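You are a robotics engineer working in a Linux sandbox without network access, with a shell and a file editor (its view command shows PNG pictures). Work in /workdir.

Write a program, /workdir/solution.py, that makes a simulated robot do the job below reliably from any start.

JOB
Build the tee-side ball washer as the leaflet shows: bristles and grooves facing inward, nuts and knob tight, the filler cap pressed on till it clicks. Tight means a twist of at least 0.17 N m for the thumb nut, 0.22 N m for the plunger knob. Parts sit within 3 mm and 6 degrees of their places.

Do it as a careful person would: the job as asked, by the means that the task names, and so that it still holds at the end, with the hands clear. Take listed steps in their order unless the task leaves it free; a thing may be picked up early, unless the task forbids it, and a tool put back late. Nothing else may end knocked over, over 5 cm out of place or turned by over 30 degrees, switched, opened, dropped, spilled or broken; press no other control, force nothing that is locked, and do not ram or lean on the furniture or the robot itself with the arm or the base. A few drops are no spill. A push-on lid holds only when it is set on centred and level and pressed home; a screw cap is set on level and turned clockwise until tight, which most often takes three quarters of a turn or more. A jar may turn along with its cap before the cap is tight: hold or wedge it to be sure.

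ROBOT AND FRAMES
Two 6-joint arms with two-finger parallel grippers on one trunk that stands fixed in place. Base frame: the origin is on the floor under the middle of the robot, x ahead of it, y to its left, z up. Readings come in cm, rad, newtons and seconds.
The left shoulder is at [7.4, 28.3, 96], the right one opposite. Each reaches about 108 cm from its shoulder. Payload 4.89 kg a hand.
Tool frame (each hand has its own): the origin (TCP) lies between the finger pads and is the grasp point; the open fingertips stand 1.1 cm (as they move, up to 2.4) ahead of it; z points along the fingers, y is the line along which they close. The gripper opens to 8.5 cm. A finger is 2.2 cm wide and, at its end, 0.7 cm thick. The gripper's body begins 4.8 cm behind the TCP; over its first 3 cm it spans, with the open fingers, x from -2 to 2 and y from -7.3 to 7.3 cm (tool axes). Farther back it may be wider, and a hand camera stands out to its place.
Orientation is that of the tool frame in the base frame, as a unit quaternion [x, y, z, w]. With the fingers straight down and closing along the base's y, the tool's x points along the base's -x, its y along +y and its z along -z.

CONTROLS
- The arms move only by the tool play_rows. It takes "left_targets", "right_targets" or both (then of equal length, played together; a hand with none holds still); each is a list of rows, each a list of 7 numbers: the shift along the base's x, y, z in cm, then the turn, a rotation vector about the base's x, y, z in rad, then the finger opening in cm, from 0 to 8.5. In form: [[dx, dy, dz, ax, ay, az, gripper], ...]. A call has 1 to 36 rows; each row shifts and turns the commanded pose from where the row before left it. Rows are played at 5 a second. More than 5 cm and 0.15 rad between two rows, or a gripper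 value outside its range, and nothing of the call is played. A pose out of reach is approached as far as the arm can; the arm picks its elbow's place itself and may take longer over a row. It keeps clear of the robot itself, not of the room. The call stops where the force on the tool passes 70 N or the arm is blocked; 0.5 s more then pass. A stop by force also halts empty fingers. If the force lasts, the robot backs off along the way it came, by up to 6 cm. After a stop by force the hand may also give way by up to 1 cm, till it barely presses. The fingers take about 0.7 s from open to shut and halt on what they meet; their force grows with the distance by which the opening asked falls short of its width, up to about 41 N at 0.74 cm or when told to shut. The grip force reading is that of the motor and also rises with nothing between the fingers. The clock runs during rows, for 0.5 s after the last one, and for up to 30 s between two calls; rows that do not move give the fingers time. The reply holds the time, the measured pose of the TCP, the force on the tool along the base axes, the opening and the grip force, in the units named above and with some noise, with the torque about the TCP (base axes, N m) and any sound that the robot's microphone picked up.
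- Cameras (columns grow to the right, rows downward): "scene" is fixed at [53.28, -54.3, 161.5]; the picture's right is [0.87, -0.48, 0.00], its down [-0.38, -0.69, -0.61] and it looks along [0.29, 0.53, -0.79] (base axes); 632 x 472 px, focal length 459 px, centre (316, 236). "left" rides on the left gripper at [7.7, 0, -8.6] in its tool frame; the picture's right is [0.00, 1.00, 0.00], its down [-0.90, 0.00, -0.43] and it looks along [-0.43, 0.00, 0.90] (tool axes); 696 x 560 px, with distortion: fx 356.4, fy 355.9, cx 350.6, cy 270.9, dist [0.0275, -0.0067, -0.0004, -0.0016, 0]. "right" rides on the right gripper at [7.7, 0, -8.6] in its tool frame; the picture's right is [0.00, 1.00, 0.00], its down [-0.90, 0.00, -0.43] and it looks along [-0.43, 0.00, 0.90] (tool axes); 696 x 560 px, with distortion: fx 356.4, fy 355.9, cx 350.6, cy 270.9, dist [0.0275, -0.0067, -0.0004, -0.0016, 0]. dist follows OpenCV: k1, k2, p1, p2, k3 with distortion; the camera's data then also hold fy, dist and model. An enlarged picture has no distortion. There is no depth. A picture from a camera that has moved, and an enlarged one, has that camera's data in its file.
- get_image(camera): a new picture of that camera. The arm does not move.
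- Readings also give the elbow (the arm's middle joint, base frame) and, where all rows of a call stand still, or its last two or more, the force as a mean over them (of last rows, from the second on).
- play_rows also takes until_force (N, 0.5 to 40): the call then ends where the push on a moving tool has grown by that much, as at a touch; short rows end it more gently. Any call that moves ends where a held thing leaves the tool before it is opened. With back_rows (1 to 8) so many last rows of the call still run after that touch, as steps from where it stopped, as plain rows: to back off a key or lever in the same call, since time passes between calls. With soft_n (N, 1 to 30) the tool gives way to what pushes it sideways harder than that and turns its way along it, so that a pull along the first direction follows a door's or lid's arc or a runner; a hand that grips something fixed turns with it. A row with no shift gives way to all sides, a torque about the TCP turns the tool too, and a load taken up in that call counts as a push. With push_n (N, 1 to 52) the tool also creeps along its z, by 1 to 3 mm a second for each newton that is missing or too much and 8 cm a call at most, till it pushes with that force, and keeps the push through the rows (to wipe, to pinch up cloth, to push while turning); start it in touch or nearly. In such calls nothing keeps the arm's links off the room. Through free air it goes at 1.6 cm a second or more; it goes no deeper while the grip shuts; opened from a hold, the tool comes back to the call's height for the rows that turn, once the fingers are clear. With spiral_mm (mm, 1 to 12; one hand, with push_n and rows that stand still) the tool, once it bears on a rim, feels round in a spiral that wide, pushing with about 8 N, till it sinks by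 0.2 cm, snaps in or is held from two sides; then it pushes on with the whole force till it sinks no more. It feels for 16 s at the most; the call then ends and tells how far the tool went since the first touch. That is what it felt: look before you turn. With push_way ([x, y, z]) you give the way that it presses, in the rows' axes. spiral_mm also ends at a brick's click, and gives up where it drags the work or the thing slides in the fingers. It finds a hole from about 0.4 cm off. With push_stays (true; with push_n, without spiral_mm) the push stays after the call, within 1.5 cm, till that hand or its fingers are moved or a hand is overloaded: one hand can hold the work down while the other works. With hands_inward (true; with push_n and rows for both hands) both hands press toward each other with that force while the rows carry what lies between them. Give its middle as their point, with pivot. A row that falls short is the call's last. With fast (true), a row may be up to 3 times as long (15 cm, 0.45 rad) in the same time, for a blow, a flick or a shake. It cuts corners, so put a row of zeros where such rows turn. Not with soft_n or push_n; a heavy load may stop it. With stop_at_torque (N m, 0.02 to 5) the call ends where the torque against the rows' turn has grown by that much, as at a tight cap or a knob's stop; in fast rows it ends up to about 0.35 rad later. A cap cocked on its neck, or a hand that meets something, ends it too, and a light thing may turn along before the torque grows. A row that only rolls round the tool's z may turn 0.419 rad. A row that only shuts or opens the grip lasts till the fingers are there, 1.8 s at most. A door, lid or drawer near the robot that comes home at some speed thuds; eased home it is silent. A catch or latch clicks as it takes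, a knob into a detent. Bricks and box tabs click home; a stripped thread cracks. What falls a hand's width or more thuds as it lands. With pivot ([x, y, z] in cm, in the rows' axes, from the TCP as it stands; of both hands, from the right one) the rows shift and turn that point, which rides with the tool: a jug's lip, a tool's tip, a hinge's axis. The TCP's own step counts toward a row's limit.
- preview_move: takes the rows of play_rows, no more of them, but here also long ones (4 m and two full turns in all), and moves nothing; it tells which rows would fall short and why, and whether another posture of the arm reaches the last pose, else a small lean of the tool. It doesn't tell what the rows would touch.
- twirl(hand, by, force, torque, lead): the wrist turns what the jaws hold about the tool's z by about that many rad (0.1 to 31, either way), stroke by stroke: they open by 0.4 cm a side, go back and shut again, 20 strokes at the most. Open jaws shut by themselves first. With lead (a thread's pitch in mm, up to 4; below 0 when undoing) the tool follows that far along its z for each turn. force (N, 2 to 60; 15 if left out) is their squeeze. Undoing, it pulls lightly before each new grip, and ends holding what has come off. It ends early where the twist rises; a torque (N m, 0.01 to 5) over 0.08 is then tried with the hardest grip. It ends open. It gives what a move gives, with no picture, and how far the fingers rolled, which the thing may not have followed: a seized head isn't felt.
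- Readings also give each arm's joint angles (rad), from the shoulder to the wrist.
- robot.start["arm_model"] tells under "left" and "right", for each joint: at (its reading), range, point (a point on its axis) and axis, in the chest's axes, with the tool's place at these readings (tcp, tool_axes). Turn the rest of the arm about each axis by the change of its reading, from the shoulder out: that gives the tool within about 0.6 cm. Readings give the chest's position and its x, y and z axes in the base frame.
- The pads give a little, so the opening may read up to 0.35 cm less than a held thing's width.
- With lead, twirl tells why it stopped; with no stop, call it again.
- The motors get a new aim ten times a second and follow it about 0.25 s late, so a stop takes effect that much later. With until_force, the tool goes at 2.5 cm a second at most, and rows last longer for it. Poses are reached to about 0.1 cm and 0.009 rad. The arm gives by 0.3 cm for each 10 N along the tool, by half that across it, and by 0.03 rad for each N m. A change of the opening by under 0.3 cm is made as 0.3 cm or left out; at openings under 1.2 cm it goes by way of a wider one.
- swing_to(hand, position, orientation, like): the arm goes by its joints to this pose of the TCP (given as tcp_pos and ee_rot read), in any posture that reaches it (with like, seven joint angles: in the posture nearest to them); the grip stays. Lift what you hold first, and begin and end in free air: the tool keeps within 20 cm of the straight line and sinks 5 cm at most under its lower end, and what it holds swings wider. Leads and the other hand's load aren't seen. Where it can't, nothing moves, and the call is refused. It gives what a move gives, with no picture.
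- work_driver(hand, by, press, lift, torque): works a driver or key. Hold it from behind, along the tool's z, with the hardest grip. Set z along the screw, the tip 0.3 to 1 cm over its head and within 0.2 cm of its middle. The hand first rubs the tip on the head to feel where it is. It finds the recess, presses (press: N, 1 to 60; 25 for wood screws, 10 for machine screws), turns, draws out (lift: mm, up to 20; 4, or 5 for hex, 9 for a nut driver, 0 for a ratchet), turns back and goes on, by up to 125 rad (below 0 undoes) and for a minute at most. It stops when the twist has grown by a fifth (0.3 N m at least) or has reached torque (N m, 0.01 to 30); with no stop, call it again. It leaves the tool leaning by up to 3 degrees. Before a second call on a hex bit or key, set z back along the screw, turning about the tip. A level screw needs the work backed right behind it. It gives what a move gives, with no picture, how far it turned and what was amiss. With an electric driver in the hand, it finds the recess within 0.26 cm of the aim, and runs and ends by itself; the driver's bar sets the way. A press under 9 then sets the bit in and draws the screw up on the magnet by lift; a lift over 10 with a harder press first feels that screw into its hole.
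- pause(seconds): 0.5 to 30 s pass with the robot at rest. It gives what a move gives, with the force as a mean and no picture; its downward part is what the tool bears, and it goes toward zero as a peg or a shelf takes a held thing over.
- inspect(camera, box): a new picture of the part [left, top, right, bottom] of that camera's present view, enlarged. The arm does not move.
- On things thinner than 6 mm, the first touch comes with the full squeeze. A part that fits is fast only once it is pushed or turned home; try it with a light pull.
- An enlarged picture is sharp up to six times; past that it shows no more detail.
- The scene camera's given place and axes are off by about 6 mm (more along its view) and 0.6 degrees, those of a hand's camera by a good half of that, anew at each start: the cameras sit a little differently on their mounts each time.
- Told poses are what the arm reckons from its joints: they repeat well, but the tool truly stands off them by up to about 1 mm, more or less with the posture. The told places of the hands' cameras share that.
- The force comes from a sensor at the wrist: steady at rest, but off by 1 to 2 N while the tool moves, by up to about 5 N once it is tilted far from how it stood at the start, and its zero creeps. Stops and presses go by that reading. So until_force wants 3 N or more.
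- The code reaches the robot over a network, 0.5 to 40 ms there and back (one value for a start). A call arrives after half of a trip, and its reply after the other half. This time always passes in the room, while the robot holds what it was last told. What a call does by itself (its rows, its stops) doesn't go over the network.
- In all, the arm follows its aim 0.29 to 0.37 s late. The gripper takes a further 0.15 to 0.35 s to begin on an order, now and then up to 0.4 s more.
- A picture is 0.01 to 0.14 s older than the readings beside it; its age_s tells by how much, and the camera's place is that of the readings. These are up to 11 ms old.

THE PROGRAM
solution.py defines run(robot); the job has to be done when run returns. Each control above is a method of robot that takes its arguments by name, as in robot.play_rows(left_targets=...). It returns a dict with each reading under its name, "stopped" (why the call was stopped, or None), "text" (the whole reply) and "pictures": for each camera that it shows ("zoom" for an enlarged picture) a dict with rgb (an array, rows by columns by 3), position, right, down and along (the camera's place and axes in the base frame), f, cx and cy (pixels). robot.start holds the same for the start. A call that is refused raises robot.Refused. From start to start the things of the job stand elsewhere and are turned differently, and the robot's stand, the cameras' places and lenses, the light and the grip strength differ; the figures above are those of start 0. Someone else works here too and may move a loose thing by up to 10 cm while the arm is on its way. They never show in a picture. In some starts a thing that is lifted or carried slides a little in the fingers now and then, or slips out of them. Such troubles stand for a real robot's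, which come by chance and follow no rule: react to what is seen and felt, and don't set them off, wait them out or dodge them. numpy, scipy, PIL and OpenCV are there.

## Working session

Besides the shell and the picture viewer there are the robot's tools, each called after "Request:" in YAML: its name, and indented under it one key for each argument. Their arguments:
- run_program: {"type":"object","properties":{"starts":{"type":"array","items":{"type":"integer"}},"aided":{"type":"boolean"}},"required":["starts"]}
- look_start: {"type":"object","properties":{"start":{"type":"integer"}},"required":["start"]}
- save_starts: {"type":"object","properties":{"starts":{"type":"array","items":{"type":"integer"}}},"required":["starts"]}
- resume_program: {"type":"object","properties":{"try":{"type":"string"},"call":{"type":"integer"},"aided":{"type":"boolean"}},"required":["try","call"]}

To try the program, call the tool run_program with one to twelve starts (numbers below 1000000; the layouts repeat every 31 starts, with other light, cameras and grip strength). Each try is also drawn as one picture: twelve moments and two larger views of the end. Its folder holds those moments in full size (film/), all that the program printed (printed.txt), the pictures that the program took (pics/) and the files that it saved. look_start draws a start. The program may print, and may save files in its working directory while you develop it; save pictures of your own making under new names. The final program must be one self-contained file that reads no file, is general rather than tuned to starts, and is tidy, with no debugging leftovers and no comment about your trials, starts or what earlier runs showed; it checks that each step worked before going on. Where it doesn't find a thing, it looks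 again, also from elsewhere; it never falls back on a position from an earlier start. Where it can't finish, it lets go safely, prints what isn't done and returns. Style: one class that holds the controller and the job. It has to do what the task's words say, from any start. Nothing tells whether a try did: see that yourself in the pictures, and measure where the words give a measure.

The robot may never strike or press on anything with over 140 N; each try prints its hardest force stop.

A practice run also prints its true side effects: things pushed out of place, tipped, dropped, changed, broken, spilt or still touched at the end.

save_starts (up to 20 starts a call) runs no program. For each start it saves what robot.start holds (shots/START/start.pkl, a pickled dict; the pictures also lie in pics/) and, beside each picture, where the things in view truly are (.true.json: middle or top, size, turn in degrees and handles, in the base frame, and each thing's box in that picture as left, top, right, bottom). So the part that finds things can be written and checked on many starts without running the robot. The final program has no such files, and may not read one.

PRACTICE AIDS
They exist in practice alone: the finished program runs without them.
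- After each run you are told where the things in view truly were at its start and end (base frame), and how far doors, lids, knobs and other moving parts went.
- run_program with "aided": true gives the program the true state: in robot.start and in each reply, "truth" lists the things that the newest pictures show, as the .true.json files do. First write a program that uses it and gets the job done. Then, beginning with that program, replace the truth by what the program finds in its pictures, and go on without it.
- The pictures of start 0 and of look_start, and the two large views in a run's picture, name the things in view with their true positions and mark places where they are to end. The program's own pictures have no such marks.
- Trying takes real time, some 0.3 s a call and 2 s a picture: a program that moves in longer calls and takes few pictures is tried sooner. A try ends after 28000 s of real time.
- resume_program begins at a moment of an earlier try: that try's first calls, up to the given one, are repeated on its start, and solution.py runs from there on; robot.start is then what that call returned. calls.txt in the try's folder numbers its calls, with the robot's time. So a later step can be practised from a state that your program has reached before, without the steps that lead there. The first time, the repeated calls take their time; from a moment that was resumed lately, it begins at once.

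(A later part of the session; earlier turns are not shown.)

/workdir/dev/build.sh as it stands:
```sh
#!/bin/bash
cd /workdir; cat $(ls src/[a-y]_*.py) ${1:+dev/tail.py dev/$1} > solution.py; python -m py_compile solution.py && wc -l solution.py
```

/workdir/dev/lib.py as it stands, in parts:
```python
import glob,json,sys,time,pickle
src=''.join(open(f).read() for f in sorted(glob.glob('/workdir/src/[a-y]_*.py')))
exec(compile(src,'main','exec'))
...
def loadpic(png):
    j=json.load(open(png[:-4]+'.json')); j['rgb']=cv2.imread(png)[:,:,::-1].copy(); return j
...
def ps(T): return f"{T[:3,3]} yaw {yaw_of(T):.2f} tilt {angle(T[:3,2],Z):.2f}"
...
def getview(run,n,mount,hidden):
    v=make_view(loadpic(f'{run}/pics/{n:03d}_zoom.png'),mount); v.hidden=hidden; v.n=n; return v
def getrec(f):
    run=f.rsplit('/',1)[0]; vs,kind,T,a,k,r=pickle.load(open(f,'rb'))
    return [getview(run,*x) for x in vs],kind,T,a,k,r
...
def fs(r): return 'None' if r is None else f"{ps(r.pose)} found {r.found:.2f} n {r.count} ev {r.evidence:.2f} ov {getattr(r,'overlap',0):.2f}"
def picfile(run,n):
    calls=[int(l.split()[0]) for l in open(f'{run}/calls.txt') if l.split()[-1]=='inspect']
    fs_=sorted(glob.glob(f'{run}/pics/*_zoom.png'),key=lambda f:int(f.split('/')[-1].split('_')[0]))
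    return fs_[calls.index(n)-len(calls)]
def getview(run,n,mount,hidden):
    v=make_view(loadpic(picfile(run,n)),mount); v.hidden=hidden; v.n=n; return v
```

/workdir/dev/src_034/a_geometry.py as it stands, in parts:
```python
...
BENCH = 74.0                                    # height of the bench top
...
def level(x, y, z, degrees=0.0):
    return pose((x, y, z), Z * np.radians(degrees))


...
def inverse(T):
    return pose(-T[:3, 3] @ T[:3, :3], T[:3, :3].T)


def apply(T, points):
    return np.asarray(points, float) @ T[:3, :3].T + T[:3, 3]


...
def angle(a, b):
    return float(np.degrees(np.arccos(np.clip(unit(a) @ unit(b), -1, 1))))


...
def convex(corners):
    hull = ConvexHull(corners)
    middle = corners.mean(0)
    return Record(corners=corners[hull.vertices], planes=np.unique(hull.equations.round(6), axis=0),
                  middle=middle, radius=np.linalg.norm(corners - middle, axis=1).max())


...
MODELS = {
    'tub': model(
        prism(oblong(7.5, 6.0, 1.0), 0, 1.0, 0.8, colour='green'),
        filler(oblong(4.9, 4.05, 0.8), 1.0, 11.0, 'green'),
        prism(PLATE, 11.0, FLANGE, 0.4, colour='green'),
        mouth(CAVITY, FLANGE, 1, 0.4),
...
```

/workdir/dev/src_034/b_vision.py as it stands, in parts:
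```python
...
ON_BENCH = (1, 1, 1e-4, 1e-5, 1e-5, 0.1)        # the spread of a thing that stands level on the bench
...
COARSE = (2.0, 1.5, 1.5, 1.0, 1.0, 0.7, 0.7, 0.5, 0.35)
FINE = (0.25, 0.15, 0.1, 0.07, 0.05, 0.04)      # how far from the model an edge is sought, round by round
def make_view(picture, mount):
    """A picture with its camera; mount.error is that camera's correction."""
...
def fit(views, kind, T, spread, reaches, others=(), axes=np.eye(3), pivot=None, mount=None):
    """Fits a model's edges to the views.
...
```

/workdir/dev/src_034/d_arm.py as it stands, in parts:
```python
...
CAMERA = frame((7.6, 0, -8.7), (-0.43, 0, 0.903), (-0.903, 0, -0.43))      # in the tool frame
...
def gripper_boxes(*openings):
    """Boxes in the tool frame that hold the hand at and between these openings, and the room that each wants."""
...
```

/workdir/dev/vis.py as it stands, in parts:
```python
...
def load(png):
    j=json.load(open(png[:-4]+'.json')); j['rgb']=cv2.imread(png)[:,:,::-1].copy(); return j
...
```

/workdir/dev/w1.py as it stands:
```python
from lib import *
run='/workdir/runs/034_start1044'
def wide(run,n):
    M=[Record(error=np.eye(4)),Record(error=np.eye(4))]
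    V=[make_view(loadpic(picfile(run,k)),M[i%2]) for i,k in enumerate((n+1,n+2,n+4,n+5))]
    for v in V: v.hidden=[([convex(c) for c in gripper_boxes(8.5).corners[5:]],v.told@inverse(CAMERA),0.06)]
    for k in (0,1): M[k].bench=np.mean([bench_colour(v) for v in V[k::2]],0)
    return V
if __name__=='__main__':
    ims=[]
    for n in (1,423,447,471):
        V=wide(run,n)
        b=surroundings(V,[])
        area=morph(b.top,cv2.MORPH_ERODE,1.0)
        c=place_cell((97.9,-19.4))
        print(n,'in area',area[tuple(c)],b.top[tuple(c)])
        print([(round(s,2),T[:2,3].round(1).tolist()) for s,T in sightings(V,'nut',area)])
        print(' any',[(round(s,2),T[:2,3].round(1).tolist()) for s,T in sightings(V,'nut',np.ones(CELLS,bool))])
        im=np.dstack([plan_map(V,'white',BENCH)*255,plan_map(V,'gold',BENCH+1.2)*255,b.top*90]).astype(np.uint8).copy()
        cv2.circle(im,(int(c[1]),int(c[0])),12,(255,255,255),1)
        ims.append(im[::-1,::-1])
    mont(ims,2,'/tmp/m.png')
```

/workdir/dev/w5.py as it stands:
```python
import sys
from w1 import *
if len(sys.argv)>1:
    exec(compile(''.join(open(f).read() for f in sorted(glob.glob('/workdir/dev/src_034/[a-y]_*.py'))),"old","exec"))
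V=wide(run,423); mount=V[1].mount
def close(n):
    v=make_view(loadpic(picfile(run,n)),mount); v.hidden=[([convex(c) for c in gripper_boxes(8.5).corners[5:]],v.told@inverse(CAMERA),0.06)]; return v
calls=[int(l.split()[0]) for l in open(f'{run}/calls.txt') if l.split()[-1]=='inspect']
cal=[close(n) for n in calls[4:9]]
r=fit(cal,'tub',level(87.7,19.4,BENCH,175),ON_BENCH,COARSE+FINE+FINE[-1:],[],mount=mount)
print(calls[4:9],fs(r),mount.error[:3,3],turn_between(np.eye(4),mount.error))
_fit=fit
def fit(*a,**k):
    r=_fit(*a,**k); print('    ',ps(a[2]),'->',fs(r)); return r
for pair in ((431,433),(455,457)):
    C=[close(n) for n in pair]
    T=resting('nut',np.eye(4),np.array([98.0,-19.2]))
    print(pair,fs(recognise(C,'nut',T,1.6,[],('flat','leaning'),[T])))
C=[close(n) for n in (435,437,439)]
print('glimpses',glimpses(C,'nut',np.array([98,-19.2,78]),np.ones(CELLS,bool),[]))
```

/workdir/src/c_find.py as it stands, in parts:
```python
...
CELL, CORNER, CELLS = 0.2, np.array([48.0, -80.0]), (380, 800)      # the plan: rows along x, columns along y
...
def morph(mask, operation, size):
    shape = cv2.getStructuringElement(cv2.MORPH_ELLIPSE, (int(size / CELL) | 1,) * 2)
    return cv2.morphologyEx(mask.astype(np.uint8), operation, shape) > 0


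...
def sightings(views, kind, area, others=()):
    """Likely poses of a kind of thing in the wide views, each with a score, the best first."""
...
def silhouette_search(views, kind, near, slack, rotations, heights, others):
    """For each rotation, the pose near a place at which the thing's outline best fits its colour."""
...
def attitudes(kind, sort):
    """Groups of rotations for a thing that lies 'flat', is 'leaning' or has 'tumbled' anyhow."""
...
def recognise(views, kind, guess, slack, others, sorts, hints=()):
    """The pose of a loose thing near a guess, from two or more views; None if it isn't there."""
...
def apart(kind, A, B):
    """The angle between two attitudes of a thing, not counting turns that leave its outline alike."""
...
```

```bash
cd /workdir/dev && sed -i "s#glob.glob('/workdir/src/\[a-y\]_\*.py')#glob.glob(__import__('os').environ.get('SRC','/workdir/src')+'/[a-y]_*.py')#" lib.py && head -3 lib.py && SRC=/workdir/dev/src_034 python w5.py && cat > w6.py <<'E'
from lib import *
out={}
for f in sorted(glob.glob('/workdir/runs/03[23]*/rec_*.pkl')):
    vs,kind,_,a,k,r=getrec(f)
    if 'tumbled' in a[3] and kind!='nut': continue
    if kind in('cover','gasket') and hash(f[-14:-10].encode()[1])%2: continue
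    t=time.process_time(); n=recognise(vs,kind,*a,**k)
    out[f]=(kind,r and (r.pose,r.found,r.overlap),n and (n.pose,n.found,n.overlap),time.process_time()-t)
pickle.dump(out,open('/tmp/rec_new.pkl','wb'))
for f,(kind,r,n,t) in out.items():
    if (r is None)!=(n is None): print(f[14:],'CHANGED',r and r[1:],n and n[1:])
    elif r:
        d=np.linalg.norm(apply(r[0],MODELS[kind].middle)-apply(n[0],MODELS[kind].middle)); an=apart(kind,r[0],n[0])
        if d>0.05 or an>2 or abs(r[1]-n[1])>0.05: print(f[14:],f'd {d:.2f} ang {an:.1f}',np.round(r[1:],2),np.round(n[1:],2))
print(len(out),'none',sum(v[2] is None for v in out.values()),'mean t',np.mean([v[3] for v in out.values()]))
E
cat > w7.py <<'E'
from lib import *
out={}
for f in sorted(glob.glob('/workdir/runs/03[23]*/stock_*.pkl')):
    run_=f.rsplit('/',1)[0]; vs,things,bench=pickle.load(open(f,'rb'))
    V=[getview(run_,*x) for x in vs]
    nuts=[apply(t.pose,MODELS['nut'].middle) for t in things if t.kind=='nut' and t.state=='loose']
    others=[t for t in things if t.state!='held' and not(t.kind=='nut' and t.state=='loose')]
    S=sightings(V,'nut',morph(bench.top,cv2.MORPH_ERODE,1.0),others)
    hit=[any(np.linalg.norm(T[:2,3]-p[:2])<1.2 for p in nuts) for s,T in S]
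    print(f[14:],len(nuts),'true',[round(s,2) for (s,T),h in zip(S,hit) if h],'false',[round(s,2) for (s,T),h in zip(S,hit) if not h][:2])
E
(timeout 560 python w6.py > /tmp/w6.txt 2>&1 &  (python w7.py > /tmp/new7.txt; SRC=/workdir/dev/src_034 python w7.py > /tmp/old7.txt); wait); cat /tmp/w6.txt; paste -d'\n' /tmp/old7.txt /tmp/new7.txt | awk 'NR%2{a=$0;next} {if(a!=$0){print "o " a; print "n " $0}}' | head -80
```

```text
import glob,json,sys,time,pickle
src=''.join(open(f).read() for f in sorted(glob.glob(__import__('os').environ.get('SRC','/workdir/src')+'/[a-y]_*.py')))
exec(compile(src,'main','exec'))
[9, 11, 13, 15, 17] [87.665 19.364 74.   ] yaw 175.20 tilt 0.00 found 0.83 n 1410 ev 1.84 ov 0.00 [ 0.366 -0.192 -0.141] [ 0.    -0.005 -0.006]
(431, 433) [ 97.924 -19.348  73.993] yaw -1.60 tilt 0.03 found 0.97 n 127 ev 0.62 ov 0.66
(455, 457) [ 97.935 -19.335  73.958] yaw -1.35 tilt 0.02 found 0.76 n 128 ev 0.35 ov 0.67
glimpses []
033_start1033/rec_336_nut.pkl CHANGED None (0.9603174603174603, 0.6463937759399414)
251 none 1 mean t 0.7212735515976094
o 032_start1011/stock_265.pkl 4 true [0.66, 0.65, 0.49, 0.44] false []
n 032_start1011/stock_265.pkl 4 true [0.66, 0.65, 0.59, 0.49] false []
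o 032_start1011/stock_32.pkl 4 true [0.7, 0.7, 0.59, 0.48] false []
n 032_start1011/stock_32.pkl 4 true [0.7, 0.7, 0.63, 0.59] false []
o 032_start1011/stock_400.pkl 2 true [0.63, 0.58] false []
n 032_start1011/stock_400.pkl 2 true [0.68, 0.58] false []
o 032_start1020/stock_32.pkl 4 true [0.73, 0.62, 0.54, 0.52] false []
n 032_start1020/stock_32.pkl 4 true [0.73, 0.62, 0.54, 0.52] false [0.18]
o 032_start1023/stock_250.pkl 4 true [0.76, 0.74, 0.65, 0.51] false []
n 032_start1023/stock_250.pkl 4 true [0.76, 0.75, 0.65, 0.51] false []
o 032_start1023/stock_32.pkl 4 true [0.72, 0.67, 0.58, 0.52] false []
n 032_start1023/stock_32.pkl 4 true [0.72, 0.69, 0.58, 0.52] false []
o 032_start1025/stock_32.pkl 4 true [0.85, 0.75, 0.72, 0.45] false []
n 032_start1025/stock_32.pkl 4 true [0.85, 0.75, 0.72, 0.45] false [0.17, 0.15]
o 032_start1025/stock_476.pkl 0 true [] false []
n 032_start1025/stock_476.pkl 0 true [] false [0.15, 0.15]
o 032_start1027/stock_32.pkl 4 true [0.74, 0.65, 0.63, 0.47] false []
n 032_start1027/stock_32.pkl 4 true [0.74, 0.69, 0.66, 0.65] false []
o 032_start1028/stock_32.pkl 4 true [0.72, 0.66, 0.58, 0.56] false [0.2]
n 032_start1028/stock_32.pkl 4 true [0.72, 0.66, 0.58, 0.56] false [0.21, 0.2]
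o 032_start1029/stock_215.pkl 1 true [0.46] false []
n 032_start1029/stock_215.pkl 1 true [0.62] false []
o 032_start1029/stock_32.pkl 4 true [0.77, 0.76, 0.67, 0.62] false []
n 032_start1029/stock_32.pkl 4 true [0.77, 0.76, 0.7, 0.67] false []
o 032_start1030/stock_297.pkl 3 true [0.59, 0.53, 0.38] false []
n 032_start1030/stock_297.pkl 3 true [0.59, 0.53, 0.38] false [0.15]
o 032_start1031/stock_32.pkl 4 true [0.62, 0.52, 0.49, 0.44] false []
n 032_start1031/stock_32.pkl 4 true [0.64, 0.62, 0.6, 0.49] false [0.18]
o 032_start1031/stock_415.pkl 2 true [0.52, 0.51] false []
n 032_start1031/stock_415.pkl 2 true [0.66, 0.51] false [0.21]
o 032_start1031/stock_560.pkl 0 true [] false []
n 032_start1031/stock_560.pkl 0 true [] false [0.19]
o 032_start1031/stock_593.pkl 0 true [] false []
n 032_start1031/stock_593.pkl 0 true [] false [0.21]
o 032_start1032/stock_32.pkl 4 true [0.75, 0.71, 0.51, 0.51] false []
n 032_start1032/stock_32.pkl 4 true [0.75, 0.71, 0.67, 0.65] false []
o 033_start1033/stock_32.pkl 4 true [0.73, 0.71, 0.58, 0.52] false []
n 033_start1033/stock_32.pkl 4 true [0.73, 0.71, 0.58, 0.52] false [0.16]
o 033_start1033/stock_399.pkl 1 true [0.59] false []
n 033_start1033/stock_399.pkl 1 true [0.59] false [0.2, 0.15]
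o 033_start1034/stock_32.pkl 4 true [0.76, 0.63, 0.58, 0.48] false []
n 033_start1034/stock_32.pkl 4 true [0.76, 0.63, 0.58, 0.48] false [0.2]
o 033_start1034/stock_495.pkl 0 true [] false []
n 033_start1034/stock_495.pkl 0 true [] false [0.18, 0.18]
o 033_start1034/stock_569.pkl 0 true [] false []
n 033_start1034/stock_569.pkl 0 true [] false [0.19, 0.17]
o 033_start1035/stock_32.pkl 4 true [0.81, 0.79, 0.63, 0.47] false []
n 033_start1035/stock_32.pkl 4 true [0.81, 0.79, 0.67, 0.47] false [0.17]
o 033_start1036/stock_32.pkl 4 true [0.76, 0.65, 0.54, 0.49] false []
n 033_start1036/stock_32.pkl 4 true [0.76, 0.65, 0.62, 0.54] false []
o 033_start1037/stock_32.pkl 4 true [0.79, 0.73, 0.69, 0.51] false []
n 033_start1037/stock_32.pkl 4 true [0.79, 0.73, 0.69, 0.51] false [0.16, 0.16]
o 033_start1038/stock_32.pkl 4 true [0.68, 0.63, 0.48, 0.46] false []
n 033_start1038/stock_32.pkl 4 true [0.68, 0.64, 0.63, 0.46] false []
o 033_start1039/stock_32.pkl 4 true [0.74, 0.74, 0.67, 0.59] false []
n 033_start1039/stock_32.pkl 4 true [0.74, 0.74, 0.67, 0.59] false [0.17, 0.15]
o 033_start1039/stock_458.pkl 0 true [] false []
n 033_start1039/stock_458.pkl 0 true [] false [0.21]
o 033_start1040/stock_32.pkl 4 true [0.81, 0.79, 0.69, 0.59] false []
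n 033_start1040/stock_32.pkl 4 true [0.81, 0.79, 0.69, 0.62] false []
o 033_start1043/stock_193.pkl 4 true [0.76, 0.62, 0.59, 0.26] false []
n 033_start1043/stock_193.pkl 4 true [0.76, 0.62, 0.59, 0.34] false [0.16]
o 033_start1043/stock_32.pkl 4 true [0.72, 0.68, 0.65, 0.22] false []
n 033_start1043/stock_32.pkl 4 true [0.72, 0.68, 0.65, 0.32] false []
o 033_start1055/stock_32.pkl 4 true [0.8, 0.73, 0.68, 0.68] false []
n 033_start1055/stock_32.pkl 4 true [0.8, 0.73, 0.69, 0.68] false [0.17]
o 033_start1055/stock_488.pkl 0 true [] false []
n 033_start1055/stock_488.pkl 0 true [] false [0.17]
o 033_start1062/stock_297.pkl 4 true [0.74, 0.69, 0.63, 0.52] false []
n 033_start1062/stock_297.pkl 4 true [0.74, 0.69, 0.65, 0.52] false []
o 033_start1062/stock_32.pkl 4 true [0.61, 0.46, 0.44, 0.36] false []
n 033_start1062/stock_32.pkl 4 true [0.61, 0.58, 0.51, 0.46] false []
o 033_start1062/stock_334.pkl 4 true [0.73, 0.56, 0.54, 0.43] false []
n 033_start1062/stock_334.pkl 4 true [0.73, 0.58, 0.57, 0.56] false []
```

```bash
cd /workdir/dev && cat > w5.py <<'E'
from w1 import *
V0=wide(run,423); M=[V0[0].mount,V0[1].mount]
def close(n,mount):
    v=make_view(loadpic(picfile(run,n)),mount); v.hidden=[([convex(c) for c in gripper_boxes(8.5).corners[5:]],v.told@inverse(CAMERA),0.06)]; return v
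calls=[int(l.split()[0]) for l in open(f'{run}/calls.txt') if l.split()[-1]=='inspect']
for m,ns in ((M[1],calls[4:9]),(M[0],calls[9:14])):
    r=fit([close(n,m) for n in ns],'tub',level(87.7,19.4,BENCH,175),ON_BENCH,COARSE+FINE+FINE[-1:],[],mount=m); print(ns,fs(r))
for n,pair in ((423,(431,433)),(447,(455,457))):
    V=[close(k,M[i%2]) for i,k in enumerate((n+1,n+2,n+4,n+5))]
    s,T=sightings(V,'nut',np.ones(CELLS,bool))[0]
    r=recognise(V,'nut',T,0.8,[],('flat',)); print('wide',round(s,2),ps(T),'|',fs(r))
    T=r.pose if r else T
    C=[close(k,M[1]) for k in pair]
    near=apply(T,MODELS['nut'].middle)
    print('  outline',[[(round(s,2),round(angle(U[:3,2],Z))) for s,U in silhouette_search(C,'nut',near,1.6,rot,np.arange(74.5,76.4,.25),[])[:3]] for rot in attitudes('nut','flat')])
    print('  close',pair,fs(recognise(C,'nut',T,1.6,[],('flat','leaning'),[T])))
E
echo OLD; SRC=/workdir/dev/src_034 python w5.py; echo NEW; python w5.py
```

```text
OLD
[9, 11, 13, 15, 17] [87.665 19.364 74.   ] yaw 175.20 tilt 0.00 found 0.83 n 1410 ev 1.84 ov 0.00
[20, 22, 24, 26, 28] [87.717 19.405 74.   ] yaw 175.45 tilt 0.00 found 0.80 n 1379 ev 1.59 ov 0.00
wide 0.47 [ 97.8 -19.2  74. ] yaw 0.00 tilt 0.00 | [ 97.502 -19.174  75.036] yaw 87.61 tilt 83.83 found 0.65 n 324 ev 0.21 ov 0.45
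  outline [[(0.6, 0)], [(0.66, 90), (0.66, 90), (0.65, 90)]]
  close (431, 433) None
wide 0.56 [ 97.8 -19.2  74. ] yaw 0.00 tilt 0.00 | [ 97.405 -19.299  75.12 ] yaw 88.11 tilt 91.51 found 0.73 n 247 ev 0.22 ov 0.56
  outline [[(0.61, 0)], [(0.67, 90), (0.66, 90), (0.65, 90)]]
  close (455, 457) None
NEW
[9, 11, 13, 15, 17] [87.665 19.364 74.   ] yaw 175.20 tilt 0.00 found 0.83 n 1410 ev 1.84 ov 0.00
[20, 22, 24, 26, 28] [87.717 19.405 74.   ] yaw 175.45 tilt 0.00 found 0.80 n 1379 ev 1.59 ov 0.00
wide 0.47 [ 97.8 -19.2  74. ] yaw 0.00 tilt 0.00 | [ 97.502 -19.174  75.036] yaw 87.61 tilt 83.83 found 0.65 n 324 ev 0.21 ov 0.45
  outline [[(0.73, 0)], [(0.66, 90), (0.66, 90), (0.65, 90)]]
  close (431, 433) [ 97.924 -19.348  73.993] yaw 1.51 tilt 0.00 found 0.97 n 127 ev 0.62 ov 0.74
wide 0.56 [ 97.8 -19.2  74. ] yaw 0.00 tilt 0.00 | [ 97.405 -19.299  75.12 ] yaw 88.11 tilt 91.51 found 0.73 n 247 ev 0.22 ov 0.56
  outline [[(0.73, 0)], [(0.67, 90), (0.65, 90), (0.64, 90)]]
  close (455, 457) [ 97.931 -19.349  73.952] yaw -0.31 tilt 1.37 found 0.83 n 127 ev 0.43 ov 0.74
```

```bash
cd /workdir && dev/build.sh && diff runs/034_start1044/solution.py solution.py; awk 'length>120' solution.py; python -m pyflakes solution.py 2>/dev/null; grep -n "open(\|pickle\|truth" solution.py
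```

```text
2070 solution.py
523c523,524
<         view.colours = dict(green=green, red=scarlet, gold=warm * gold, black=black,
---
>         glare = white * ramp(light, 0.45, 0.6)  # brass that mirrors a lamp looks white
>         view.colours = dict(green=green, red=scarlet, gold=np.maximum(warm * gold, 0.7 * glare), black=black,
730c731
<         found, chosen = [], []
---
>         groups, chosen = [], []
735,739c736,742
<             found += silhouette_search(views, kind, near, slack, rotations, heights,
<                                        same_colour(kind, others) if anywhere else others)
<         for overlap, T in sorted(found, key=lambda item: -item[0]):
<             if overlap > 0.25 and len(chosen) < 2 * len(sorts) - 1 and all(apart(kind, T, U) > 12 for _, U in chosen):
<                 chosen.append((overlap, T))
---
>             groups.append(silhouette_search(views, kind, near, slack, rotations, heights,
>                                             same_colour(kind, others) if anywhere else others))
>         usual = groups[0][:1] if sort == 'flat' and len(sorts) > 1 else []
>         for found, most in ((sorted(sum(groups, []), key=lambda item: -item[0]), 2 * len(sorts) - 1), (usual, np.inf)):
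>             for overlap, T in found:
>                 if overlap > 0.25 and len(chosen) < most and all(apart(kind, T, U) > 12 for _, U in chosen):
>                     chosen.append((overlap, T))
1330c1333,1334
<     def close_views(self, hand, at, radius, count=2, without=()):
---
>     def close_views(self, hand, at, radius, count=2, without=(), unlike=()):
>         """Pictures of a place, each from another side than the others and than the given views."""
1333c1337
<             eyes = [view.told[:3, 3] for view in views]
---
>             eyes = [view.told[:3, 3] for view in (*unlike, *views)]
1430,1432c1434,1436
<                 score -= 0.2 * sum(k == kind and np.linalg.norm((at - p)[:2]) < 1.5 for k, p in self.misses)
<                 ranked.append((score + 0.5 * result.overlap, result.pose) if result else (score, T))
<             for score, T in sorted(ranked, key=lambda item: -item[0])[:wanted]:
---
>                 missed = sum(k == kind and np.linalg.norm((at - p)[:2]) < 1.5 for k, p in self.misses)
>                 if result:
>                     score, T = score + 0.5 * result.overlap, result.pose
1434c1438,1440
<                     self.add(kind, T, 'loose')
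---
>                     ranked.append((score - 0.2 * missed, T))
>             for _, T in sorted(ranked, key=lambda item: -item[0])[:wanted]:
>                 self.add(kind, T, 'loose')
1451,1452c1457,1462
<             views = self.close_views(self.nearer_hand(at), at, shape.radius + 2.5, 2, [thing])
<             result = recognise(views, thing.kind, thing.pose, 1.6, others, ('flat', 'leaning'), [thing.pose])
---
>             views = []
>             for _ in range(2):
>                 views = self.close_views(self.nearer_hand(at), at, shape.radius + 2.5, 2, [thing], views)
>                 result = recognise(views, thing.kind, thing.pose, 1.6, others, ('flat', 'leaning'), [thing.pose])
>                 if result:
>                     break
```

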